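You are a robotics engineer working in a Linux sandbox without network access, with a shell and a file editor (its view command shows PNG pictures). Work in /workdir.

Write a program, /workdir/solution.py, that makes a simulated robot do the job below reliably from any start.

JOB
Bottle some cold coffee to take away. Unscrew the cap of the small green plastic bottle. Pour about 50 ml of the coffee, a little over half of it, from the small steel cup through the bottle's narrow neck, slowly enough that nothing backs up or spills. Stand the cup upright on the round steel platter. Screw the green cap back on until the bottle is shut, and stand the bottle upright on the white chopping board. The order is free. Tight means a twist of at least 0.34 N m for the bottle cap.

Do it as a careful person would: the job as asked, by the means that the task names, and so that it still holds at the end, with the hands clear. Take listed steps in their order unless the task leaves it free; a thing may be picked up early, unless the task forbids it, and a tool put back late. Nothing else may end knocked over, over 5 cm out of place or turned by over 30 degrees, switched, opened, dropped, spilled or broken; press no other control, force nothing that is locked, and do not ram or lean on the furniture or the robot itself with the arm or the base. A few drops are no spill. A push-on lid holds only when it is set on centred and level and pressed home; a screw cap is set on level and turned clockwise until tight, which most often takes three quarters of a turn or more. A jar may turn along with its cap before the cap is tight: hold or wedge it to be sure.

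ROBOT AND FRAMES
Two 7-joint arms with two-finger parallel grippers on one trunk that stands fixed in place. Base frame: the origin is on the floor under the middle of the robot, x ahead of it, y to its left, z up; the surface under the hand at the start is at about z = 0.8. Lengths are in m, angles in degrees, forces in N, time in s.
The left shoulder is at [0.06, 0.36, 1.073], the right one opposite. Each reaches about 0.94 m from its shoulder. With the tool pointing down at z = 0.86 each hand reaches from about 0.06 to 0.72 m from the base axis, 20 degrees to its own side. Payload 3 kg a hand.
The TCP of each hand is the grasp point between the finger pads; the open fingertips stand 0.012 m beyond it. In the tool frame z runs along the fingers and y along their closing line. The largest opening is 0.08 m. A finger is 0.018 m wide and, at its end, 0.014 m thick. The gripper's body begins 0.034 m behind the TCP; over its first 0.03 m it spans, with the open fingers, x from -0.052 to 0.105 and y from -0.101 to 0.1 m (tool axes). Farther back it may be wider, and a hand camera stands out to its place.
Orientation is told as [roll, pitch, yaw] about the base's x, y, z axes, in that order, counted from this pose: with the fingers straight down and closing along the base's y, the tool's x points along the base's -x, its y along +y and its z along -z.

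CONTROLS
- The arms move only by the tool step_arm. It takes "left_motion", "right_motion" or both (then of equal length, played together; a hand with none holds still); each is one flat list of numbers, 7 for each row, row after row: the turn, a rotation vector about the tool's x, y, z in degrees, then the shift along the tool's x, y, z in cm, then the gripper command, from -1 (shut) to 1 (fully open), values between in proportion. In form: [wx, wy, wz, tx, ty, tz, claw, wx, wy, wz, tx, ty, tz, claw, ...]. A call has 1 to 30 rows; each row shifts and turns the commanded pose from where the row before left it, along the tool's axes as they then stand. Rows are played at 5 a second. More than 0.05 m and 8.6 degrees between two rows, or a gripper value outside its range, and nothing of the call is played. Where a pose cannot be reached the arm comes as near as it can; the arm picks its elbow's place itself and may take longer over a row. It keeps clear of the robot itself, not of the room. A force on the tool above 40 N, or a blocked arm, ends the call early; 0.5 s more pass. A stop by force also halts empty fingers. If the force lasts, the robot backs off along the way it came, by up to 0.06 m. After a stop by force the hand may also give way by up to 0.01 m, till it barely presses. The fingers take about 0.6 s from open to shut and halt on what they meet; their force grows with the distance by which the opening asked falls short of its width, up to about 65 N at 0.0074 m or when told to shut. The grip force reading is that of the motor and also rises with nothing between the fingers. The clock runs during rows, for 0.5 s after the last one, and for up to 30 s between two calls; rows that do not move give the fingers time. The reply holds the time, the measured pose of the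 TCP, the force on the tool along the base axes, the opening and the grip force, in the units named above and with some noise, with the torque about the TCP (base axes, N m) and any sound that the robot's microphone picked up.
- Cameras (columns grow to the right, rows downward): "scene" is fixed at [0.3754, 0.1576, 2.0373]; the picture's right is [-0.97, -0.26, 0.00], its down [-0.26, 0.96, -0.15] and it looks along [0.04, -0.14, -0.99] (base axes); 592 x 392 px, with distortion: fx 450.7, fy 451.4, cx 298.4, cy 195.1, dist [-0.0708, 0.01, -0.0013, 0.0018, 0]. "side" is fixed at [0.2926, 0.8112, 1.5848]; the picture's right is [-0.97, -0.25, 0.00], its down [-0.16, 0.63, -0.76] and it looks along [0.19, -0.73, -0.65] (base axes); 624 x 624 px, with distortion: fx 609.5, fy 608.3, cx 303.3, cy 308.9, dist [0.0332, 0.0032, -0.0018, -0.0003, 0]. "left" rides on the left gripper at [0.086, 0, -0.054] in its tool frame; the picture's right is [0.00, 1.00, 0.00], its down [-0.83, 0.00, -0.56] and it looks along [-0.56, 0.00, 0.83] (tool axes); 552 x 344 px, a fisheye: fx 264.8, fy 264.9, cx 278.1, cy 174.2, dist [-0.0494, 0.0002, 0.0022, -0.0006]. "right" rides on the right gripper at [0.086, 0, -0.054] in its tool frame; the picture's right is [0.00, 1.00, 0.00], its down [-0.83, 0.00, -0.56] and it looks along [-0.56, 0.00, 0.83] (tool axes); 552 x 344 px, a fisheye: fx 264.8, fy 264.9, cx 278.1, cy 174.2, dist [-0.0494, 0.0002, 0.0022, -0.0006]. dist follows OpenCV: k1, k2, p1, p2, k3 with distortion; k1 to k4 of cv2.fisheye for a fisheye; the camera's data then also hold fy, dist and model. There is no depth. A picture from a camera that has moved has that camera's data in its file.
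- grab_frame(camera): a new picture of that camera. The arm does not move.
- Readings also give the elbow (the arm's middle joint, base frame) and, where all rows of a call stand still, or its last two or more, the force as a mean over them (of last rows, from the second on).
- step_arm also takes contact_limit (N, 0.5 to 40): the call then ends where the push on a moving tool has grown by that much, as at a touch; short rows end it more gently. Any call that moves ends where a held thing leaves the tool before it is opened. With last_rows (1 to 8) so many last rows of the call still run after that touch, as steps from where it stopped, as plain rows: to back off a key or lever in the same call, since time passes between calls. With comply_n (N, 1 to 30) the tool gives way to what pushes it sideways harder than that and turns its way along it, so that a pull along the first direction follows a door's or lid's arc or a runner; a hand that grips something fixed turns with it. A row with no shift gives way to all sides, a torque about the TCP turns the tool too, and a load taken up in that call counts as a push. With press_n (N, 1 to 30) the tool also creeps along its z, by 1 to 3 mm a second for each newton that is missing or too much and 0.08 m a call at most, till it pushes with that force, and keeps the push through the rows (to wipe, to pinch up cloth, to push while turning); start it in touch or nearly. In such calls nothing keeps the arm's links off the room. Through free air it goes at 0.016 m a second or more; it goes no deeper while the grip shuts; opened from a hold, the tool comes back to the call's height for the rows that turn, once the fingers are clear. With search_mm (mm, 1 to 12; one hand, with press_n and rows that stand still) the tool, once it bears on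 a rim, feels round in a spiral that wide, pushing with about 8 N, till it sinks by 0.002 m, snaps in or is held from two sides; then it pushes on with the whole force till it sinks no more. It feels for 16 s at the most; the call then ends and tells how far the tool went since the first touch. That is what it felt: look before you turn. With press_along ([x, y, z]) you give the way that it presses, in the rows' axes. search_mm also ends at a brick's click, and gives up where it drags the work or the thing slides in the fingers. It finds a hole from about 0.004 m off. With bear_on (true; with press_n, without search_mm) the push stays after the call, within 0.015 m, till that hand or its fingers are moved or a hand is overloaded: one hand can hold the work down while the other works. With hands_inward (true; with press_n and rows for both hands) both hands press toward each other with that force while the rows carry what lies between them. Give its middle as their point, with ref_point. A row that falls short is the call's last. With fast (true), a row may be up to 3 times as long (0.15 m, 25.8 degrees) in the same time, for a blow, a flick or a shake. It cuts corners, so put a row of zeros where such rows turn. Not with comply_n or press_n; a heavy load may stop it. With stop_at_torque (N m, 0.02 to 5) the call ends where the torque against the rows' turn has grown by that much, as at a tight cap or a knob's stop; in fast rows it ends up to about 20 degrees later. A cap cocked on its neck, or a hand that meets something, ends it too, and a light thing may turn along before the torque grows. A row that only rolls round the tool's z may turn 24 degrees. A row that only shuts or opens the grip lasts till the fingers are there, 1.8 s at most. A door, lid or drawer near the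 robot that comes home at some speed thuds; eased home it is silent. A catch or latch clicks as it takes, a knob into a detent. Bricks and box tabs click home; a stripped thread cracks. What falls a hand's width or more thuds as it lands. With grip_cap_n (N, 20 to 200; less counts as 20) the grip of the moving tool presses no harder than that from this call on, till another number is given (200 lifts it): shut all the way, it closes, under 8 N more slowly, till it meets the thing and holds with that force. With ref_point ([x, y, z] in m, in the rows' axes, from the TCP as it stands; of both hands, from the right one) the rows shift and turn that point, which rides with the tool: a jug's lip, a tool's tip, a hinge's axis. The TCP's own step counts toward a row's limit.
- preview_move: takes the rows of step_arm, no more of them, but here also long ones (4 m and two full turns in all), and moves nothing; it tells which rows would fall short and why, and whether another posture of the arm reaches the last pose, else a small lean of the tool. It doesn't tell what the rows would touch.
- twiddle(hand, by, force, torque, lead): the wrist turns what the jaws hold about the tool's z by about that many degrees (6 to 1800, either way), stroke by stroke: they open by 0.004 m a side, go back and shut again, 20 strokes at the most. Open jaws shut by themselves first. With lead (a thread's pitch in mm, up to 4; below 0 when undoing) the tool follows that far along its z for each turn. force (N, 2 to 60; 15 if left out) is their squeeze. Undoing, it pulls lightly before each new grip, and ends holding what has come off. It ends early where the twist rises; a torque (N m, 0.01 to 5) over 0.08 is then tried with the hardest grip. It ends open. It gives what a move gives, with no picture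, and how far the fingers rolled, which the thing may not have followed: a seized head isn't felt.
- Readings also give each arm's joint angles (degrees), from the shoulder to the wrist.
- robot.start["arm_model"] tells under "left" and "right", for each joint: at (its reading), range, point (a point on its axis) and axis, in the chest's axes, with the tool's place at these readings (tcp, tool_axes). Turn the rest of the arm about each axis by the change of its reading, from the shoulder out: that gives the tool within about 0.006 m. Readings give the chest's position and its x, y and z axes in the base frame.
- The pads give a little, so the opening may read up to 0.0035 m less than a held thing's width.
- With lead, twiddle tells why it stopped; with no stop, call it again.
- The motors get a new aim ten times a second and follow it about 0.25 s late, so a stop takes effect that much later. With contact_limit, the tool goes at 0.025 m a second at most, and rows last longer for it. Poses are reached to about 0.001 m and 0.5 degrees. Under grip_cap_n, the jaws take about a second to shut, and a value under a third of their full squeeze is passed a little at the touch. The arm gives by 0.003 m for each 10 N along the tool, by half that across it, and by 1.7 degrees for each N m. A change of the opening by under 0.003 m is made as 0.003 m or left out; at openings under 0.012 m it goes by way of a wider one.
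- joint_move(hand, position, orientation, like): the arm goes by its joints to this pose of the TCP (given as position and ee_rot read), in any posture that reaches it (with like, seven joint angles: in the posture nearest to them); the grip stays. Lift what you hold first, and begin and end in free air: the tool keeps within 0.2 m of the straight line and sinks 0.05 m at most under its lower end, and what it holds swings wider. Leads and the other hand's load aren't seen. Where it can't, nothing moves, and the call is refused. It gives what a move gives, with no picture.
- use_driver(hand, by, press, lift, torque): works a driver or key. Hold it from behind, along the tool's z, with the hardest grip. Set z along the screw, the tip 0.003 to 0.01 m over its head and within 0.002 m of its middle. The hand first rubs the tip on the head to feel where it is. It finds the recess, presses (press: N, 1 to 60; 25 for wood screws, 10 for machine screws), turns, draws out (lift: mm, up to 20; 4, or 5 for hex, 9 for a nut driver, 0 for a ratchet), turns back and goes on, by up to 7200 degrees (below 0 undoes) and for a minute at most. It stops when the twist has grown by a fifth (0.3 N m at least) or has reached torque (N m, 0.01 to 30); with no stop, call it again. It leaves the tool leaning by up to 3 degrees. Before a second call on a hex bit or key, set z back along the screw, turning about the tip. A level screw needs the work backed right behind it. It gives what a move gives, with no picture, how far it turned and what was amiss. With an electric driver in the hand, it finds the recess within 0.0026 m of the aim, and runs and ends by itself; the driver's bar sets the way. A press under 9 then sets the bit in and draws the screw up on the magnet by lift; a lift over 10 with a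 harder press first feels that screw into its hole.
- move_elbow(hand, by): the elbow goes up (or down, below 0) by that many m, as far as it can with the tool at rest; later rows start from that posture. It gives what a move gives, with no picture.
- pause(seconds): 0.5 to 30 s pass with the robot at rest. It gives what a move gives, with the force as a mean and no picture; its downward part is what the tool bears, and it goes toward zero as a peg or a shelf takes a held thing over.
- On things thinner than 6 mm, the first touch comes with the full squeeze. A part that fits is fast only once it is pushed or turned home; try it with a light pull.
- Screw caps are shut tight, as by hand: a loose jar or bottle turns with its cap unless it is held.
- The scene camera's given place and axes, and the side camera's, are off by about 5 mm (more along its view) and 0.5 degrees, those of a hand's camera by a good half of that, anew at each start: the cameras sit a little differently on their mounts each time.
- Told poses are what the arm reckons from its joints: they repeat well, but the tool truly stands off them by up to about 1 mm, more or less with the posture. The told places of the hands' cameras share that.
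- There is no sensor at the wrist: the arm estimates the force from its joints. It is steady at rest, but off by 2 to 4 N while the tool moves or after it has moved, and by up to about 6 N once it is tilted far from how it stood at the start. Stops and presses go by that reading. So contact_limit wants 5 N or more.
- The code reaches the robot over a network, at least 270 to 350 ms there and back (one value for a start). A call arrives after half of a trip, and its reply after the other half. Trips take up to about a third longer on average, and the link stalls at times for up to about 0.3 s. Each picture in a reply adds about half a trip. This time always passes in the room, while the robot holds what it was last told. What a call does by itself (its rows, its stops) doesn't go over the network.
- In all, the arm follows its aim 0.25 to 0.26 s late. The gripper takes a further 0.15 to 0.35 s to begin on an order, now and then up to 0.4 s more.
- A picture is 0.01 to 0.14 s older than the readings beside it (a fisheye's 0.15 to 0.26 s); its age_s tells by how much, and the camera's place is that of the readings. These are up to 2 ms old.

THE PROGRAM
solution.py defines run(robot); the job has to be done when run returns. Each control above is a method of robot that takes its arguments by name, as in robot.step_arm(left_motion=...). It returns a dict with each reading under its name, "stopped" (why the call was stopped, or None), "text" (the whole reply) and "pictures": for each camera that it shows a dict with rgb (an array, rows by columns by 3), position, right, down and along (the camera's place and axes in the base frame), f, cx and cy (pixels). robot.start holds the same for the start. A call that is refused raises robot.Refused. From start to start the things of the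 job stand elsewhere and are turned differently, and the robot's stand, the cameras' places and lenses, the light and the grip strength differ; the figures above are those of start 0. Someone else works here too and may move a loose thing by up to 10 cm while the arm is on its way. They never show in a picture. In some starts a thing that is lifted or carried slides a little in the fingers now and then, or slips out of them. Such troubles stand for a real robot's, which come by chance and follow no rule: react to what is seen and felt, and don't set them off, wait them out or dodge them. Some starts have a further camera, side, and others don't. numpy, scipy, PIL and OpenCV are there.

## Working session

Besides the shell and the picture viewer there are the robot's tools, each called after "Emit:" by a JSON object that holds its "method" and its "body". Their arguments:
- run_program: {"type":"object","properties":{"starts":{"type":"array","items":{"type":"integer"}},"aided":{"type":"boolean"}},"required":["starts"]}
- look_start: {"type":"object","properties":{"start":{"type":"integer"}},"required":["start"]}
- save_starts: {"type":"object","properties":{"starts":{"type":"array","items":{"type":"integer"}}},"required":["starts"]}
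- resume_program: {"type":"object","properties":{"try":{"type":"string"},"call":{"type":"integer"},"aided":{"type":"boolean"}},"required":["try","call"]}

Start 0 reads:
t: 0.0
left_position: [0.5904, 0.3426, 1.2311]
left_ee_rot: [0.0, 0.0, 0.0]
left_force: [0.0, 0.0, 0.0]
left_wrist_torque: [0.0, 0.0, 0.0]
left_finger_gap: 0.0799
left_gripper_force: 0.0
left_joint angles: [2.8, -5.4, -0.9, 101.3, -0.1, 84.1, 1.9]
left_elbow: [0.1118, 0.359, 1.3951]
right_position: [0.5427, -0.2617, 1.1769]
right_ee_rot: [0.0, 0.1, -0.1]
right_force: [0.0, 0.0, 0.0]
right_wrist_torque: [0.0, 0.0, 0.0]
right_finger_gap: 0.0799
right_gripper_force: 0.1
right_joint angles: [5.6, -12.5, 5.4, 116.8, 1.2, 75.7, 10.6]
right_elbow: [0.0709, -0.3508, 1.3992]
chest position: [-0.0001, -0.0, 1.073]
chest axes: [[1.0, -0.0004, 0.0], [0.0004, 1.0, 0.0], [0.0, 0.0, 1.0]]
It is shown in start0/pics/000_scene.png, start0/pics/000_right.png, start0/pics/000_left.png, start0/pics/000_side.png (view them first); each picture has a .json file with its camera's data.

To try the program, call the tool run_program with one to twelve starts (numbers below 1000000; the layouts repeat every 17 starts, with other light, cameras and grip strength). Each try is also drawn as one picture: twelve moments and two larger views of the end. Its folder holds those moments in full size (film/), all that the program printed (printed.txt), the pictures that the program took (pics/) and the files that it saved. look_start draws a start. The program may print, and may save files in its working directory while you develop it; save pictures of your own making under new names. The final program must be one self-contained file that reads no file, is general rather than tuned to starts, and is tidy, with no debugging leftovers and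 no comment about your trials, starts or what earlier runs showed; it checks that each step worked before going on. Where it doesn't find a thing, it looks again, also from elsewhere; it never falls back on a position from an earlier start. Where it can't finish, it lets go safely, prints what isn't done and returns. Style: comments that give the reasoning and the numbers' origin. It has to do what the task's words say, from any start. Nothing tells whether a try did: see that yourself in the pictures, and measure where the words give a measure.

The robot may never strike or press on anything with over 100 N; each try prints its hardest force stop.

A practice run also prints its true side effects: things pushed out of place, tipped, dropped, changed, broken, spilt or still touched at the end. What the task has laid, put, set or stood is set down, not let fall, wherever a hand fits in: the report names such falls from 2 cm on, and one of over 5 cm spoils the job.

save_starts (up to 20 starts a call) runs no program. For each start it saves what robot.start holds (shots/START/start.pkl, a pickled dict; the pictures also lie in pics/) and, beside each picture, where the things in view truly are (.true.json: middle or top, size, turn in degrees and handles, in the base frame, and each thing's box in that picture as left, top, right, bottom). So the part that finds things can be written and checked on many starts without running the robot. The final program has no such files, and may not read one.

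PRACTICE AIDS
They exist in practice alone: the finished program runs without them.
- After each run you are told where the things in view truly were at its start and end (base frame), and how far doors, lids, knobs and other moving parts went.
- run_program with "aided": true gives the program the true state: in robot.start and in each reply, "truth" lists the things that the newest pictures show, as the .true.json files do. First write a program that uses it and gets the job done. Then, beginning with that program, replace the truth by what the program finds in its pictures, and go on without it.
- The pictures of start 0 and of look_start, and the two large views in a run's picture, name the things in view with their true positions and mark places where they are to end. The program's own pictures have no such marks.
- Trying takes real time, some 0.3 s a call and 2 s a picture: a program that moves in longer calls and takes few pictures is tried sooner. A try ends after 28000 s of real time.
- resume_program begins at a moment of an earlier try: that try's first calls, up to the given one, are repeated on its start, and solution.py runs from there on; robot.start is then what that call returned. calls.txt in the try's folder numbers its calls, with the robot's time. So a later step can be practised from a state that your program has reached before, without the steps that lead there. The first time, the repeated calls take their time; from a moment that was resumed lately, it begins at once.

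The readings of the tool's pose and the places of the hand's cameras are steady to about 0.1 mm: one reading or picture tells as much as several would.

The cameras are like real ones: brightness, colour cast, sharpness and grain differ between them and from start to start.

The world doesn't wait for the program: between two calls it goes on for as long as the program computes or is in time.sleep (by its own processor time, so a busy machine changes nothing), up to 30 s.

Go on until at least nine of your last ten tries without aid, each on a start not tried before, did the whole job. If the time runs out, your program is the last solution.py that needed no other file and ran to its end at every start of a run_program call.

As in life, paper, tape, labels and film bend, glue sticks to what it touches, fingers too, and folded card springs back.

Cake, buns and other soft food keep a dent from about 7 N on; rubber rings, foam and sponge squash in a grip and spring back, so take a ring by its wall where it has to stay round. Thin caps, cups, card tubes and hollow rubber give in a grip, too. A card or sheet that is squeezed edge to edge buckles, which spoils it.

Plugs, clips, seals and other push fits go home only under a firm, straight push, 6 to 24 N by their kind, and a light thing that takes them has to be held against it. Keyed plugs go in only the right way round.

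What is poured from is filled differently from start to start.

```bash
cd /workdir; ls -laR . | head -50; for f in start0/pics/*.json; do echo $f; cat $f; echo; done; nproc; free -g; python3 -c "import cv2, scipy, numpy; print(cv2.__version__, scipy.__version__, numpy.__version__)"
```

```text
.:
total 16
drwxr-xr-x  4 agent agent 4096 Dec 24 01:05 .
drwxr-xr-x 22 root  root  4096 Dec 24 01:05 ..
drwxr-xr-x  2 agent agent 4096 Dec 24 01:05 pics
drwxr-xr-x  3 agent agent 4096 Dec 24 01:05 start0

./pics:
total 8
drwxr-xr-x 2 agent agent 4096 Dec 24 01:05 .
drwxr-xr-x 4 agent agent 4096 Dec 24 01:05 ..

./start0:
total 12
drwxr-xr-x 3 agent agent 4096 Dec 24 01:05 .
drwxr-xr-x 4 agent agent 4096 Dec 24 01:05 ..
drwxr-xr-x 2 agent agent 4096 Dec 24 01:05 pics

./start0/pics:
total 1424
drwxr-xr-x 2 agent agent   4096 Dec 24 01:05 .
drwxr-xr-x 3 agent agent   4096 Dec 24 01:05 ..
-rw-r--r-- 1 agent agent    273 Jan  1  1970 000_left.json
-rw-r--r-- 1 agent agent 272896 Jan  1  1970 000_left.png
-rw-r--r-- 1 agent agent    272 Jan  1  1970 000_right.json
-rw-r--r-- 1 agent agent 307983 Jan  1  1970 000_right.png
-rw-r--r-- 1 agent agent    276 Jan  1  1970 000_scene.json
-rw-r--r-- 1 agent agent 314728 Jan  1  1970 000_scene.png
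-rw-r--r-- 1 agent agent    278 Jan  1  1970 000_side.json
-rw-r--r-- 1 agent agent 528803 Jan  1  1970 000_side.png
start0/pics/000_left.json
{"position": [0.5052, 0.3432, 1.2845], "right": [0.0021, 1.0, 0.0008], "down": [0.8274, -0.0022, 0.5617], "along": [0.5617, -0.0004, -0.8274], "f": 264.8, "cx": 278.1, "cy": 174.2, "fy": 264.9, "dist": [-0.0494, 0.0002, 0.0022, -0.0006], "model": "fisheye", "age_s": 0.243}
start0/pics/000_right.json
{"position": [0.4569, -0.2626, 1.2316], "right": [0.0027, 1.0, 0.0012], "down": [0.828, -0.0029, 0.5607], "along": [0.5607, -0.0006, -0.828], "f": 264.8, "cx": 278.1, "cy": 174.2, "fy": 264.9, "dist": [-0.0494, 0.0002, 0.0022, -0.0006], "model": "fisheye", "age_s": 0.193}
start0/pics/000_scene.json
{"position": [0.3754, 0.1576, 2.0373], "right": [-0.9655, -0.2604, 0.0], "down": [-0.2576, 0.9551, -0.1465], "along": [0.0382, -0.1415, -0.9892], "f": 450.7, "cx": 298.4, "cy": 195.1, "fy": 451.4, "dist": [-0.0708, 0.01, -0.0013, 0.0018, 0], "model": "radial", "age_s": 0.024}
start0/pics/000_side.json
{"position": [0.2926, 0.8112, 1.5848], "right": [-0.9692, -0.2463, 0.0], "down": [-0.1608, 0.6327, -0.7575], "along": [0.1866, -0.7342, -0.6528], "f": 609.5, "cx": 303.3, "cy": 308.9, "fy": 608.3, "dist": [0.0332, 0.0032, -0.0018, -0.0003, 0], "model": "radial", "age_s": 0.039}
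2
               total        used        free      shared  buff/cache   available
Mem:               3           0           3           0           0           3
Swap:              0           0           0
4.12.0 1.16.1 2.3.5
```

View /workdir/start0/pics/000_scene.png

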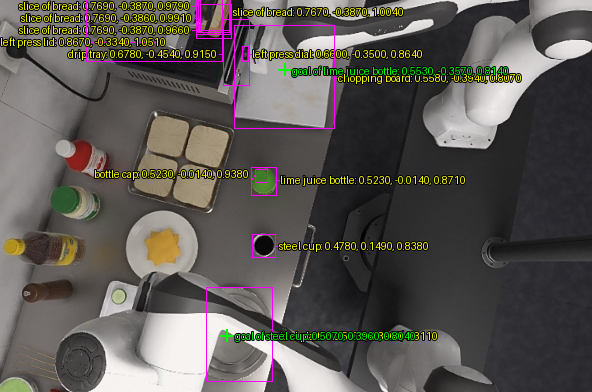

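View /workdir/start0/pics/000_right.png

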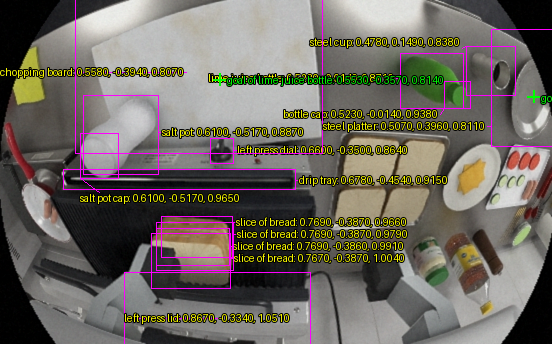

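View /workdir/start0/pics/000_left.png

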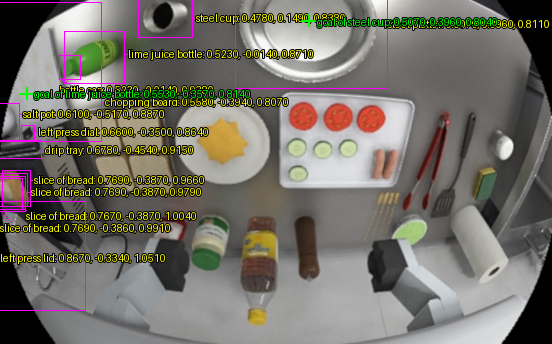

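View /workdir/start0/pics/000_side.png

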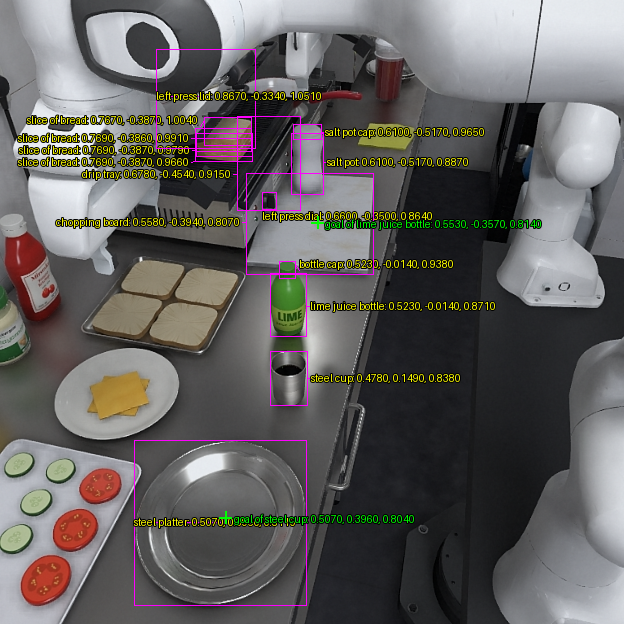

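Emit:
{"method": "save_starts", "body": {"starts": [0,1,2,3,4,5,6,7,8,9,10,11,12,13,14,15,16,17,18,19]}}

```text
shots/0: start.pkl, pics/000_scene.true.json, pics/000_right.true.json, pics/000_left.true.json, pics/000_side.true.json
shots/1: start.pkl, pics/000_scene.true.json, pics/000_right.true.json, pics/000_left.true.json, pics/000_side.true.json
shots/2: start.pkl, pics/000_scene.true.json, pics/000_right.true.json, pics/000_left.true.json, pics/000_side.true.json
shots/3: start.pkl, pics/000_scene.true.json, pics/000_right.true.json, pics/000_left.true.json, pics/000_side.true.json
shots/4: start.pkl, pics/000_scene.true.json, pics/000_right.true.json, pics/000_left.true.json, pics/000_side.true.json
shots/5: start.pkl, pics/000_scene.true.json, pics/000_right.true.json, pics/000_left.true.json, pics/000_side.true.json
shots/6: start.pkl, pics/000_scene.true.json, pics/000_right.true.json, pics/000_left.true.json, pics/000_side.true.json
shots/7: start.pkl, pics/000_scene.true.json, pics/000_right.true.json, pics/000_left.true.json, pics/000_side.true.json
shots/8: start.pkl, pics/000_scene.true.json, pics/000_right.true.json, pics/000_left.true.json, pics/000_side.true.json
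shots/9: start.pkl, pics/000_scene.true.json, pics/000_right.true.json, pics/000_left.true.json, pics/000_side.true.json
shots/10: start.pkl, pics/000_scene.true.json, pics/000_right.true.json, pics/000_left.true.json, pics/000_side.true.json
shots/11: start.pkl, pics/000_scene.true.json, pics/000_right.true.json, pics/000_left.true.json, pics/000_side.true.json
shots/12: start.pkl, pics/000_scene.true.json, pics/000_right.true.json, pics/000_left.true.json, pics/000_side.true.json
shots/13: start.pkl, pics/000_scene.true.json, pics/000_right.true.json, pics/000_left.true.json, pics/000_side.true.json
shots/14: start.pkl, pics/000_scene.true.json, pics/000_right.true.json, pics/000_left.true.json, pics/000_side.true.json
shots/15: start.pkl, pics/000_scene.true.json, pics/000_right.true.json, pics/000_left.true.json, pics/000_side.true.json
shots/16: start.pkl, pics/000_scene.true.json, pics/000_right.true.json, pics/000_left.true.json, pics/000_side.true.json
shots/17: start.pkl, pics/000_scene.true.json, pics/000_right.true.json, pics/000_left.true.json, pics/000_side.true.json
shots/18: start.pkl, pics/000_scene.true.json, pics/000_right.true.json, pics/000_left.true.json, pics/000_side.true.json
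shots/19: start.pkl, pics/000_scene.true.json, pics/000_right.true.json, pics/000_left.true.json, pics/000_side.true.json
```

```bash
cd /workdir; ls -la shots/0 shots/0/pics; cat shots/0/pics/000_side.true.json; echo; python3 -c "
import pickle
d=pickle.load(open('shots/0/start.pkl','rb'))
for k,v in d.items():
    if k=='pictures':
        for c,p in v.items():
            print(c,{a:(b if a!='rgb' else b.shape) for a,b in p.items()})
    else: print(repr(k),':',v)
"
```

```text
shots/0:
total 2952
drwxr-xr-x  3 agent agent    4096 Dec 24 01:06 .
drwxr-xr-x 22 agent agent    4096 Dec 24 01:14 ..
drwxr-xr-x  2 agent agent    4096 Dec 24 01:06 pics
-rw-r--r--  1 agent agent 3009080 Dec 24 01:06 start.pkl

shots/0/pics:
total 1376
drwxr-xr-x 2 agent agent   4096 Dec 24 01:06 .
drwxr-xr-x 3 agent agent   4096 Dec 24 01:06 ..
-rw-r--r-- 1 agent agent    273 Jan  1  1970 000_left.json
-rw-r--r-- 1 agent agent 250259 Jan  1  1970 000_left.png
-rw-r--r-- 1 agent agent   2878 Jan  1  1970 000_left.true.json
-rw-r--r-- 1 agent agent    272 Jan  1  1970 000_right.json
-rw-r--r-- 1 agent agent 293221 Jan  1  1970 000_right.png
-rw-r--r-- 1 agent agent   2927 Jan  1  1970 000_right.true.json
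-rw-r--r-- 1 agent agent    276 Jan  1  1970 000_scene.json
-rw-r--r-- 1 agent agent 299510 Jan  1  1970 000_scene.png
-rw-r--r-- 1 agent agent   2864 Jan  1  1970 000_scene.true.json
-rw-r--r-- 1 agent agent    278 Jan  1  1970 000_side.json
-rw-r--r-- 1 agent agent 515454 Jan  1  1970 000_side.png
-rw-r--r-- 1 agent agent   2936 Jan  1  1970 000_side.true.json
{"time_s": 0.0, "things": [{"name": "lime juice bottle", "centre": [0.523, -0.014, 0.871], "size": [0.066, 0.064, 0.143], "yaw": -157.0, "tilt": 0, "foot_top_z": [0.8, 0.943], "box": [270, 273, 306, 336]}, {"name": "steel cup", "centre": [0.478, 0.149, 0.838], "size": [0.058, 0.057, 0.075], "yaw": -26.0, "tilt": 0, "foot_top_z": [0.8, 0.875], "box": [270, 351, 307, 405]}, {"name": "platter", "top": [0.507, 0.396, 0.804], "size": [0.13, 0.122], "yaw": 95.0}, {"name": "white chopping board", "top": [0.553, -0.357, 0.814], "size": [0.24, 0.3], "yaw": -173.0}, {"name": "slice of bread", "centre": [0.767, -0.387, 1.004], "corners": [[0.721, -0.436, 1.007], [0.817, -0.429, 1.004], [0.815, -0.341, 1.004], [0.719, -0.338, 1.007]], "top_z": 1.01, "box": [204, 117, 251, 145]}, {"name": "slice of bread", "centre": [0.769, -0.386, 0.991], "corners": [[0.722, -0.434, 0.994], [0.816, -0.433, 0.991], [0.818, -0.341, 0.994], [0.723, -0.337, 0.994]], "top_z": 0.997, "box": [195, 128, 251, 151]}, {"name": "slice of bread", "centre": [0.769, -0.387, 0.979], "corners": [[0.723, -0.437, 0.981], [0.816, -0.43, 0.979], [0.813, -0.339, 0.979], [0.719, -0.339, 0.982]], "top_z": 0.985, "box": [196, 133, 252, 156]}, {"name": "slice of bread", "centre": [0.769, -0.387, 0.966], "corners": [[0.815, -0.434, 0.964], [0.818, -0.341, 0.967], [0.724, -0.336, 0.969], [0.72, -0.433, 0.969]], "top_z": 0.972, "box": [195, 138, 252, 161]}, {"name": "salt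 pot cap", "centre": [0.61, -0.517, 0.965], "size": [0.067, 0.067, 0.01], "yaw": -173.0, "tilt": 0, "foot_top_z": [0.96, 0.97], "box": [293, 124, 321, 139]}, {"name": "bottle cap", "centre": [0.523, -0.014, 0.938], "size": [0.029, 0.029, 0.016], "yaw": -157.0, "tilt": 0, "foot_top_z": [0.93, 0.946], "box": [279, 261, 295, 278]}, {"name": "left press dial", "centre": [0.66, -0.35, 0.864], "handles": [[0.652, -0.35, 0.864]], "moves": "turns", "axis": [1.0, 0.0, 0.0], "pivot": [0.672, -0.35, 0.864], "now": 0.0, "shut_open": [0.0, 240.0], "box": [262, 192, 276, 209]}, {"name": "drip tray", "centre": [0.678, -0.454, 0.915], "size": [0.024, 0.44, 0.02], "yaw": 180.0, "tilt": 0, "foot_top_z": [0.905, 0.925], "box": [237, 116, 300, 210]}, {"name": "left press lid", "centre": [0.867, -0.334, 1.051], "handles": [[0.704, -0.333, 1.164]], "moves": "turns", "axis": [0.0, 1.0, 0.0], "pivot": [1.002, -0.333, 0.985], "now": 17.5, "shut_open": [0.0, 42.0], "box": [156, 49, 255, 148]}, {"name": "chopping board", "centre": [0.558, -0.394, 0.807], "size": [0.26, 0.4, 0.014], "yaw": -173.0, "tilt": 0, "foot_top_z": [0.8, 0.814], "box": [246, 173, 373, 274]}, {"name": "salt pot", "centre": [0.61, -0.517, 0.887], "size": [0.077, 0.077, 0.146], "yaw": -173.0, "tilt": 0, "foot_top_z": [0.814, 0.96], "box": [291, 133, 323, 194]}, {"name": "steel platter", "centre": [0.507, 0.396, 0.811], "size": [0.241, 0.222, 0.023], "yaw": 95.0, "tilt": 0, "foot_top_z": [0.8, 0.823], "box": [134, 440, 306, 605]}]}
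'stopped' : None
'text' : t: 0.0
left_position: [0.5904, 0.3426, 1.2311]
left_ee_rot: [0.0, 0.0, 0.0]
left_force: [0.0, 0.0, 0.0]
left_wrist_torque: [0.0, 0.0, 0.0]
left_finger_gap: 0.0799
left_gripper_force: 0.0
left_joint angles: [2.8, -5.4, -0.9, 101.3, -0.1, 84.1, 1.9]
left_elbow: [0.1118, 0.359, 1.3951]
right_position: [0.5427, -0.2617, 1.1769]
right_ee_rot: [0.0, 0.1, -0.1]
right_force: [0.0, 0.0, 0.0]
right_wrist_torque: [0.0, 0.0, 0.0]
right_finger_gap: 0.0799
right_gripper_force: 0.1
right_joint angles: [5.6, -12.5, 5.4, 116.8, 1.2, 75.7, 10.6]
right_elbow: [0.0709, -0.3508, 1.3992]
chest position: [-0.0001, -0.0, 1.073]
chest axes: [[1.0, -0.0004, 0.0], [0.0004, 1.0, 0.0], [0.0, 0.0, 1.0]]
't' : 0.0
'left_position' : [0.5904, 0.3426, 1.2311]
'left_ee_rot' : [0.0, 0.0, 0.0]
'left_force' : [0.0, 0.0, 0.0]
'left_wrist_torque' : [0.0, 0.0, 0.0]
'left_finger_gap' : 0.0799
'left_gripper_force' : 0.0
'left_joint angles' : [2.8, -5.4, -0.9, 101.3, -0.1, 84.1, 1.9]
'left_elbow' : [0.1118, 0.359, 1.3951]
'right_position' : [0.5427, -0.2617, 1.1769]
'right_ee_rot' : [0.0, 0.1, -0.1]
'right_force' : [0.0, 0.0, 0.0]
'right_wrist_torque' : [0.0, 0.0, 0.0]
'right_finger_gap' : 0.0799
'right_gripper_force' : 0.1
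'right_joint angles' : [5.6, -12.5, 5.4, 116.8, 1.2, 75.7, 10.6]
'right_elbow' : [0.0709, -0.3508, 1.3992]
'chest position' : [-0.0001, -0.0, 1.073]
'chest axes' : [[1.0, -0.0004, 0.0], [0.0004, 1.0, 0.0], [0.0, 0.0, 1.0]]
scene {'position': array([0.3754, 0.1576, 2.0373]), 'right': array([-0.9655, -0.2604,  0.    ]), 'down': array([-0.2576,  0.9551, -0.1465]), 'along': array([ 0.0382, -0.1415, -0.9892]), 'f': 450.7, 'cx': 298.4, 'cy': 195.1, 'fy': 451.4, 'dist': array([-0.0708,  0.01  , -0.0013,  0.0018,  0.    ]), 'model': 'radial', 'age_s': 0.024, 'rgb': (392, 592, 3)}
right {'position': array([ 0.4569, -0.2626,  1.2316]), 'right': array([0.0027, 1.    , 0.0012]), 'down': array([ 0.828 , -0.0029,  0.5607]), 'along': array([ 5.607e-01, -6.000e-04, -8.280e-01]), 'f': 264.8, 'cx': 278.1, 'cy': 174.2, 'fy': 264.9, 'dist': array([-0.0494,  0.0002,  0.0022, -0.0006]), 'model': 'fisheye', 'age_s': 0.193, 'rgb': (344, 552, 3)}
left {'position': array([0.5052, 0.3432, 1.2845]), 'right': array([2.1e-03, 1.0e+00, 8.0e-04]), 'down': array([ 0.8274, -0.0022,  0.5617]), 'along': array([ 5.617e-01, -4.000e-04, -8.274e-01]), 'f': 264.8, 'cx': 278.1, 'cy': 174.2, 'fy': 264.9, 'dist': array([-0.0494,  0.0002,  0.0022, -0.0006]), 'model': 'fisheye', 'age_s': 0.243, 'rgb': (344, 552, 3)}
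side {'position': array([0.2926, 0.8112, 1.5848]), 'right': array([-0.9692, -0.2463,  0.    ]), 'down': array([-0.1608,  0.6327, -0.7575]), 'along': array([ 0.1866, -0.7342, -0.6528]), 'f': 609.5, 'cx': 303.3, 'cy': 308.9, 'fy': 608.3, 'dist': array([ 0.0332,  0.0032, -0.0018, -0.0003,  0.    ]), 'model': 'radial', 'age_s': 0.039, 'rgb': (624, 624, 3)}
'arm_model' : {'left': {'at': [2.78, -5.43, -0.88, 101.33, -0.09, 84.09, 1.89], 'range': [[-164.0, 164.0], [-99.0, 99.0], [-164.0, 164.0], [6.0, 174.0], [-164.0, 164.0], [-33.0, 179.0], [-209.0, 119.0]], 'point': [[0.06, 0.36, 0.0], [0.06, 0.36, 0.0], [0.0301, 0.3615, 0.3146], [0.1122, 0.3587, 0.3224], [0.5025, 0.3458, 0.365], [0.5025, 0.3458, 0.365], [0.5904, 0.3429, 0.258]], 'axis': [[0.0, 0.0, -1.0], [0.0485, 0.9988, 0.0], [0.0945, -0.0046, -0.9955], [0.0332, 0.9994, -0.0015], [-0.9941, 0.0332, 0.1028], [0.0334, 0.9994, 0.0001], [-0.0001, -0.0001, 1.0]], 'slides': [False, False, False, False, False, False, False], 'tcp': [0.5904, 0.3429, 0.158], 'tool_axes': [[-1.0, 0.0004, -0.0001], [0.0004, 1.0, 0.0001], [0.0001, 0.0001, -1.0]]}, 'right': {'at': [5.6, -12.47, 5.37, 116.79, 1.25, 75.7, 10.59], 'range': [[-164.0, 164.0], [-99.0, 99.0], [-164.0, 164.0], [6.0, 174.0], [-164.0, 164.0], [-33.0, 179.0], [-209.0, 119.0]], 'point': [[0.06, -0.36, 0.0], [0.06, -0.36, 0.0], [-0.0079, -0.3667, 0.3085], [0.0711, -0.3511, 0.3263], [0.4567, -0.2776, 0.3109], [0.4567, -0.2776, 0.3109], [0.543, -0.2615, 0.2038]], 'axis': [[0.0, 0.0, 1.0], [-0.0975, 0.9952, 0.0], [-0.215, -0.0211, 0.9764], [-0.188, 0.982, -0.0202], [0.9524, 0.1772, -0.2482], [-0.1828, 0.9832, 0.0009], [-0.0014, 0.0006, -1.0]], 'slides': [False, False, False, False, False, False, False], 'tcp': [0.5429, -0.2614, 0.1038], 'tool_axes': [[-1.0, 0.0011, 0.0014], [0.0011, 1.0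, 0.0006], [-0.0014, 0.0006, -1.0]]}}
```

```bash
cd /workdir; cat > tr.py <<'E'
import json,glob,pickle,os
def truth(s):
    T={}
    for f in glob.glob(f'shots/{s}/pics/*.true.json'):
        for t in json.load(open(f))['things']:
            T[t['name']]=t
    return T
if __name__=='__main__':
  for s in sorted(int(x) for x in os.listdir('shots')):
    T=truth(s); d=pickle.load(open(f'shots/{s}/start.pkl','rb'))
    print(s, list(d['pictures']), d['left_position'], d['right_position'], d['chest position'], d['pictures']['scene']['position'], d['pictures']['scene']['rgb'].shape, d['pictures']['left']['rgb'].shape,d['pictures']['left']['f'],d['pictures']['left'].get('model'))
    for n in ['lime juice bottle','bottle cap','steel cup','platter','steel platter','white chopping board','chopping board','salt pot']:
        t=T.get(n)
        if t: print('    ',n,t.get('centre',t.get('top')),t['size'],t['yaw'],t.get('foot_top_z'))
    print('    ',[k for k in T if k not in ['lime juice bottle','bottle cap','steel cup','platter','steel platter','white chopping board','chopping board','salt pot']])
E
python3 tr.py
python3 -c "
from PIL import Image
for cam in ['scene','side','left','right']:
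  for k in range(2):
    W=Image.new('RGB',(4*500,3*400))
    for i in range(10):
        im=Image.open(f'shots/{k*10+i}/pics/000_{cam}.png'); im.thumbnail((500,400))
        W.paste(im,((i%4)*500,(i//4)*400))
    W.save(f'/tmp/m_{cam}{k}.png')
"
```

```text
0 ['scene', 'right', 'left', 'side'] [0.5904, 0.3426, 1.2311] [0.5427, -0.2617, 1.1769] [-0.0001, -0.0, 1.073] [0.3754 0.1576 2.0373] (392, 592, 3) (344, 552, 3) 264.8 fisheye
     lime juice bottle [0.523, -0.014, 0.871] [0.066, 0.064, 0.143] -157.0 [0.8, 0.943]
     bottle cap [0.523, -0.014, 0.938] [0.029, 0.029, 0.016] -157.0 [0.93, 0.946]
     steel cup [0.478, 0.149, 0.838] [0.058, 0.057, 0.075] -26.0 [0.8, 0.875]
     platter [0.507, 0.396, 0.804] [0.13, 0.122] 95.0 None
     steel platter [0.507, 0.396, 0.811] [0.241, 0.222, 0.023] 95.0 [0.8, 0.823]
     white chopping board [0.553, -0.357, 0.814] [0.24, 0.3] -173.0 None
     chopping board [0.558, -0.394, 0.807] [0.26, 0.4, 0.014] -173.0 [0.8, 0.814]
     salt pot [0.61, -0.517, 0.887] [0.077, 0.077, 0.146] -173.0 [0.814, 0.96]
     ['slice of bread', 'salt pot cap', 'left press dial', 'drip tray', 'left press lid']
1 ['scene', 'right', 'left', 'side'] [0.6265, 0.238, 1.2342] [0.6453, -0.2649, 1.2077] [-0.0002, -0.0001, 1.0731] [0.3516 0.4557 2.0748] (392, 592, 3) (344, 552, 3) 264.8 fisheye
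     lime juice bottle [0.485, -0.077, 0.871] [0.066, 0.064, 0.143] 23.0 [0.8, 0.943]
     bottle cap [0.485, -0.077, 0.938] [0.029, 0.029, 0.016] 23.0 [0.93, 0.946]
     steel cup [0.499, 0.177, 0.838] [0.058, 0.057, 0.075] 53.0 [0.8, 0.875]
     platter [0.43, 0.587, 0.804] [0.13, 0.122] -88.0 None
     white chopping board [0.472, -0.399, 0.814] [0.24, 0.3] -171.0 None
     ['slice of bread', 'left press lid', 'drip tray', 'left press dial', 'right press lid', 'spice jar', 'lid']
2 ['scene', 'right', 'left', 'side'] [0.4759, 0.3648, 1.1997] [0.5765, -0.0518, 1.2339] [-0.0001, 0.0001, 1.073] [0.7894 0.2436 2.0893] (392, 592, 3) (344, 552, 3) 264.8 fisheye
     lime juice bottle [0.48, 0.055, 0.871] [0.066, 0.064, 0.143] -165.0 [0.8, 0.943]
     bottle cap [0.48, 0.055, 0.938] [0.029, 0.029, 0.016] -165.0 [0.93, 0.946]
     steel cup [0.508, 0.239, 0.838] [0.058, 0.057, 0.075] -52.0 [0.8, 0.875]
     platter [0.429, 0.614, 0.804] [0.13, 0.122] 0.0 None
     white chopping board [0.479, -0.404, 0.814] [0.24, 0.3] -7.0 None
     salt pot [0.464, -0.235, 0.887] [0.077, 0.077, 0.146] -7.0 [0.814, 0.96]
     ['salt pot cap', 'left press lid', 'slice of bread', 'left press dial', 'drip tray', 'slice of tomato']
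3 ['scene', 'right', 'left', 'side'] [0.5589, 0.1995, 1.234] [0.5379, -0.273, 1.2767] [-0.0001, 0.0002, 1.0729] [-0.0414 -0.2719  2.0565] (392, 592, 3) (344, 552, 3) 264.8 fisheye
     lime juice bottle [0.436, -0.1, 0.871] [0.066, 0.064, 0.143] 58.0 [0.8, 0.943]
     bottle cap [0.436, -0.1, 0.938] [0.029, 0.029, 0.016] 58.0 [0.93, 0.946]
     steel cup [0.419, 0.153, 0.838] [0.058, 0.057, 0.075] -167.0 [0.8, 0.875]
     platter [0.4, 0.416, 0.804] [0.13, 0.122] -97.0 None
     white chopping board [0.413, -0.55, 0.814] [0.24, 0.3] -180.0 None
     ['slice of bread', 'left press lid', 'lid', 'drip tray', 'left press dial', 'slice of cheese', 'side plate']
4 ['scene', 'right', 'left', 'side'] [0.4175, 0.3656, 1.1919] [0.5632, -0.066, 1.2614] [-0.0001, -0.0001, 1.0729] [0.4888 0.1984 2.1662] (392, 592, 3) (344, 552, 3) 264.8 fisheye
     lime juice bottle [0.312, 0.01, 0.871] [0.066, 0.064, 0.143] -164.0 [0.8, 0.943]
     bottle cap [0.312, 0.01, 0.938] [0.029, 0.029, 0.016] -164.0 [0.93, 0.946]
     steel cup [0.347, 0.272, 0.838] [0.058, 0.057, 0.075] 12.0 [0.8, 0.875]
     platter [0.32, 0.624, 0.804] [0.13, 0.122] -87.0 None
     white chopping board [0.363, -0.45, 0.814] [0.24, 0.3] -180.0 None
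     ['left press lid', 'slice of bread', 'sandwich press plug', 'slice of tomato', 'slice of cheese', 'side plate', 'left press dial']
5 ['scene', 'right', 'left', 'side'] [0.4461, 0.3725, 1.2593] [0.6356, -0.0794, 1.2021] [0.0, -0.0001, 1.0729] [ 0.1836 -0.3326  2.0733] (392, 592, 3) (344, 552, 3) 264.8 fisheye
     lime juice bottle [0.337, 0.117, 0.871] [0.066, 0.064, 0.143] -150.0 [0.8, 0.943]
     steel cup [0.441, 0.238, 0.838] [0.058, 0.057, 0.075] -38.0 [0.8, 0.875]
     platter [0.356, 0.5, 0.804] [0.13, 0.122] -89.0 None
     white chopping board [0.363, -0.45, 0.814] [0.24, 0.3] 180.0 None
     ['left press lid', 'slice of bread', 'sandwich press plug', 'tomato ketchup bottle flip lid', 'sandwich press cord', 'left press dial', 'drip tray']
6 ['scene', 'right', 'left', 'side'] [0.5028, 0.4832, 1.2836] [0.4852, 0.01, 1.2568] [-0.0, 0.0001, 1.0731] [ 0.356  -0.097   2.0911] (392, 592, 3) (344, 552, 3) 264.8 fisheye
     lime juice bottle [0.463, 0.167, 0.871] [0.066, 0.064, 0.143] 64.0 [0.8, 0.943]
     bottle cap [0.463, 0.167, 0.938] [0.029, 0.029, 0.016] 64.0 [0.93, 0.946]
     steel cup [0.541, 0.286, 0.838] [0.058, 0.057, 0.075] -56.0 [0.8, 0.875]
     platter [0.476, 0.634, 0.804] [0.13, 0.122] -77.0 None
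     white chopping board [0.524, -0.262, 0.814] [0.24, 0.3] 6.0 None
     salt pot [0.472, -0.1, 0.887] [0.077, 0.077, 0.146] 6.0 [0.814, 0.96]
     ['salt pot cap']
7 ['scene', 'right', 'left', 'side'] [0.5027, 0.3, 1.2261] [0.5851, -0.1888, 1.2526] [0.0, 0.0, 1.0731] [ 0.6894 -0.1884  2.061 ] (392, 592, 3) (344, 552, 3) 264.8 fisheye
     lime juice bottle [0.532, 0.073, 0.871] [0.066, 0.064, 0.143] -180.0 [0.8, 0.943]
     bottle cap [0.532, 0.073, 0.938] [0.029, 0.029, 0.016] -180.0 [0.93, 0.946]
     steel cup [0.473, 0.251, 0.838] [0.058, 0.057, 0.075] 43.0 [0.8, 0.875]
     platter [0.438, 0.442, 0.804] [0.13, 0.122] 94.0 None
     steel platter [0.438, 0.442, 0.811] [0.241, 0.222, 0.023] 94.0 [0.8, 0.823]
     white chopping board [0.463, -0.45, 0.814] [0.24, 0.3] 180.0 None
     ['slice of bread', 'left press lid', 'drip tray', 'left press dial', 'right press lid']
8 ['scene', 'right', 'left', 'side'] [0.4575, 0.2937, 1.2193] [0.5731, -0.1323, 1.2267] [-0.0, -0.0001, 1.0727] [ 0.8204 -0.1336  2.042 ] (392, 592, 3) (344, 552, 3) 264.8 fisheye
     lime juice bottle [0.436, 0.049, 0.871] [0.066, 0.064, 0.143] 140.0 [0.8, 0.943]
     bottle cap [0.436, 0.049, 0.938] [0.029, 0.029, 0.016] 140.0 [0.93, 0.946]
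     steel cup [0.481, 0.284, 0.838] [0.058, 0.057, 0.075] 87.0 [0.8, 0.875]
     platter [0.51, 0.52, 0.804] [0.13, 0.122] 180.0 None
     white chopping board [0.513, -0.4, 0.814] [0.24, 0.3] 180.0 None
     ['slice of bread', 'left press lid', 'drip tray', 'left press dial']
9 ['scene', 'right', 'left', 'side'] [0.5208, 0.2655, 1.2249] [0.6213, -0.2626, 1.1924] [0.0, 0.0002, 1.0731] [ 0.3462 -0.2697  2.0821] (392, 592, 3) (344, 552, 3) 264.8 fisheye
     lime juice bottle [0.461, 0.045, 0.871] [0.066, 0.064, 0.143] 44.0 [0.8, 0.943]
     bottle cap [0.461, 0.045, 0.938] [0.029, 0.029, 0.016] 44.0 [0.93, 0.946]
     steel cup [0.564, 0.173, 0.838] [0.058, 0.057, 0.075] -123.0 [0.8, 0.875]
     platter [0.51, 0.42, 0.804] [0.13, 0.122] 180.0 None
     white chopping board [0.519, -0.44, 0.814] [0.24, 0.3] -7.0 None
     chopping board [0.524, -0.402, 0.807] [0.26, 0.4, 0.014] -7.0 [0.8, 0.814]
     salt pot [0.503, -0.271, 0.887] [0.077, 0.077, 0.146] -7.0 [0.814, 0.96]
     ['slice of bread', 'salt pot cap', 'left press lid', 'drip tray', 'left press dial', 'right press lid']
10 ['scene', 'right', 'left', 'side'] [0.5835, 0.2453, 1.2672] [0.4971, -0.2426, 1.2823] [0.0001, -0.0001, 1.0731] [ 0.1975 -0.1562  2.0095] (392, 592, 3) (344, 552, 3) 264.8 fisheye
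     lime juice bottle [0.547, -0.088, 0.871] [0.066, 0.064, 0.143] -176.0 [0.8, 0.943]
     bottle cap [0.547, -0.088, 0.938] [0.029, 0.029, 0.016] -176.0 [0.93, 0.946]
     steel cup [0.471, 0.122, 0.838] [0.058, 0.057, 0.075] -25.0 [0.8, 0.875]
     platter [0.44, 0.303, 0.804] [0.13, 0.122] 7.0 None
     white chopping board [0.486, -0.419, 0.814] [0.24, 0.3] 179.0 None
     ['slice of bread', 'left press lid', 'lid', 'drip tray', 'left press dial']
11 ['scene', 'right', 'left', 'side'] [0.3781, 0.4172, 1.2596] [0.4848, 0.025, 1.1744] [-0.0001, -0.0002, 1.073] [0.7053 0.288  2.0935] (392, 592, 3) (344, 552, 3) 264.8 fisheye
     lime juice bottle [0.409, 0.142, 0.871] [0.066, 0.064, 0.143] 91.0 [0.8, 0.943]
     bottle cap [0.409, 0.142, 0.938] [0.029, 0.029, 0.016] 91.0 [0.93, 0.946]
     steel cup [0.433, 0.362, 0.838] [0.058, 0.057, 0.075] 156.0 [0.8, 0.875]
     platter [0.458, 0.63, 0.804] [0.13, 0.122] -94.0 None
     white chopping board [0.463, -0.35, 0.814] [0.24, 0.3] 180.0 None
     ['slice of bread', 'left press dial', 'left press lid', 'drip tray']
12 ['scene', 'right', 'left', 'side'] [0.5604, 0.4192, 1.2735] [0.5575, -0.0459, 1.2682] [-0.0002, -0.0001, 1.0729] [ 0.2752 -0.2397  2.1005] (392, 592, 3) (344, 552, 3) 264.8 fisheye
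     lime juice bottle [0.313, 0.053, 0.871] [0.066, 0.064, 0.143] 22.0 [0.8, 0.943]
     bottle cap [0.313, 0.053, 0.938] [0.029, 0.029, 0.016] 22.0 [0.93, 0.946]
     steel cup [0.387, 0.329, 0.838] [0.058, 0.057, 0.075] 64.0 [0.8, 0.875]
     platter [0.41, 0.52, 0.804] [0.13, 0.122] 180.0 None
     white chopping board [0.413, -0.4, 0.814] [0.24, 0.3] 180.0 None
     ['left press lid', 'slice of bread', 'lid', 'left press dial', 'sandwich press plug', 'drip tray']
13 ['scene', 'right', 'left', 'side'] [0.4318, 0.5205, 1.2823] [0.4795, 0.0697, 1.2031] [-0.0002, -0.0, 1.073] [ 0.3227 -0.1132  2.1465] (392, 592, 3) (344, 552, 3) 264.8 fisheye
     lime juice bottle [0.414, 0.27, 0.871] [0.066, 0.064, 0.143] 9.0 [0.8, 0.943]
     bottle cap [0.414, 0.27, 0.938] [0.029, 0.029, 0.016] 9.0 [0.93, 0.946]
     steel cup [0.509, 0.328, 0.838] [0.058, 0.057, 0.075] 96.0 [0.8, 0.875]
     platter [0.44, 0.701, 0.804] [0.13, 0.122] -85.0 None
     white chopping board [0.442, -0.319, 0.814] [0.24, 0.3] -174.0 None
     ['slice of bread', 'left press lid', 'left press dial']
14 ['scene', 'right', 'left', 'side'] [0.5809, 0.3046, 1.2235] [0.6599, -0.1796, 1.1832] [-0.0001, 0.0, 1.073] [ 0.1728 -0.2954  2.0812] (392, 592, 3) (344, 552, 3) 264.8 fisheye
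     lime juice bottle [0.404, -0.02, 0.871] [0.066, 0.064, 0.143] 39.0 [0.8, 0.943]
     bottle cap [0.404, -0.02, 0.938] [0.029, 0.029, 0.016] 39.0 [0.93, 0.946]
     steel cup [0.491, 0.152, 0.838] [0.058, 0.057, 0.075] -83.0 [0.8, 0.875]
     platter [0.386, 0.48, 0.804] [0.13, 0.122] 171.0 None
     white chopping board [0.408, -0.451, 0.814] [0.24, 0.3] 172.0 None
     ['left press lid', 'slice of bread', 'sandwich press plug', 'lid', 'left press dial', 'tomato ketchup bottle flip lid', 'sandwich press cord']
15 ['scene', 'right', 'left', 'side'] [0.5105, 0.2752, 1.2689] [0.4963, -0.1563, 1.2546] [0.0002, 0.0, 1.0732] [0.7935 0.2544 2.0834] (392, 592, 3) (344, 552, 3) 264.8 fisheye
     lime juice bottle [0.543, -0.031, 0.871] [0.066, 0.064, 0.143] 75.0 [0.8, 0.943]
     bottle cap [0.543, -0.031, 0.938] [0.029, 0.029, 0.016] 75.0 [0.93, 0.946]
     steel cup [0.521, 0.251, 0.838] [0.058, 0.057, 0.075] -46.0 [0.8, 0.875]
     platter [0.455, 0.604, 0.804] [0.13, 0.122] 0.0 None
     white chopping board [0.445, -0.424, 0.814] [0.24, 0.3] -174.0 None
     ['slice of bread', 'left press lid', 'drip tray', 'left press dial']
16 ['scene', 'right', 'left', 'side'] [0.5583, 0.2185, 1.2652] [0.5005, -0.2164, 1.2589] [-0.0002, -0.0002, 1.073] [ 0.2785 -0.1206  2.1678] (392, 592, 3) (344, 552, 3) 264.8 fisheye
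     lime juice bottle [0.583, -0.044, 0.871] [0.066, 0.064, 0.143] -176.0 [0.8, 0.943]
     bottle cap [0.583, -0.044, 0.938] [0.029, 0.029, 0.016] -176.0 [0.93, 0.946]
     steel cup [0.55, 0.215, 0.838] [0.058, 0.057, 0.075] 45.0 [0.8, 0.875]
     platter [0.465, 0.565, 0.804] [0.13, 0.122] 88.0 None
     white chopping board [0.513, -0.5, 0.814] [0.24, 0.3] -180.0 None
     ['slice of bread', 'left press lid', 'drip tray', 'left press dial']
17 ['scene', 'right', 'left', 'side'] [0.4971, 0.248, 1.2734] [0.5935, -0.1982, 1.2192] [0.0001, 0.0, 1.0728] [0.1732 0.1605 1.998 ] (392, 592, 3) (344, 552, 3) 264.8 fisheye
     lime juice bottle [0.523, -0.014, 0.871] [0.066, 0.064, 0.143] -157.0 [0.8, 0.943]
     bottle cap [0.523, -0.014, 0.938] [0.029, 0.029, 0.016] -157.0 [0.93, 0.946]
     steel cup [0.478, 0.149, 0.838] [0.058, 0.057, 0.075] -26.0 [0.8, 0.875]
     platter [0.507, 0.396, 0.804] [0.13, 0.122] 95.0 None
     white chopping board [0.553, -0.357, 0.814] [0.24, 0.3] -173.0 None
     ['slice of bread', 'left press lid', 'left press dial', 'salt pot cap', 'drip tray']
18 ['scene', 'right', 'left', 'side'] [0.5195, 0.2964, 1.2417] [0.5946, -0.1824, 1.2341] [0.0001, 0.0, 1.0731] [0.7015 0.2899 2.0917] (392, 592, 3) (344, 552, 3) 264.8 fisheye
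     lime juice bottle [0.485, -0.077, 0.871] [0.066, 0.064, 0.143] 23.0 [0.8, 0.943]
     bottle cap [0.485, -0.077, 0.938] [0.029, 0.029, 0.016] 23.0 [0.93, 0.946]
     steel cup [0.499, 0.177, 0.838] [0.058, 0.057, 0.075] 53.0 [0.8, 0.875]
     platter [0.43, 0.587, 0.804] [0.13, 0.122] -88.0 None
     white chopping board [0.472, -0.4, 0.814] [0.24, 0.3] -171.0 None
     ['slice of bread', 'left press lid', 'left press dial', 'drip tray', 'right press lid']
19 ['scene', 'right', 'left', 'side'] [0.5039, 0.2858, 1.2598] [0.5816, -0.124, 1.1978] [0.0, -0.0002, 1.0731] [0.2978 0.0439 2.1595] (392, 592, 3) (344, 552, 3) 264.8 fisheye
     lime juice bottle [0.48, 0.055, 0.871] [0.066, 0.064, 0.143] -165.0 [0.8, 0.943]
     bottle cap [0.48, 0.055, 0.938] [0.029, 0.029, 0.016] -165.0 [0.93, 0.946]
     steel cup [0.508, 0.239, 0.838] [0.058, 0.057, 0.075] -52.0 [0.8, 0.875]
     platter [0.429, 0.614, 0.804] [0.13, 0.122] 0.0 None
     white chopping board [0.479, -0.404, 0.814] [0.24, 0.3] -7.0 None
     salt pot [0.464, -0.235, 0.887] [0.077, 0.077, 0.146] -7.0 [0.814, 0.96]
     ['salt pot cap', 'slice of bread', 'left press lid', 'left press dial', 'drip tray', 'right press lid']
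```

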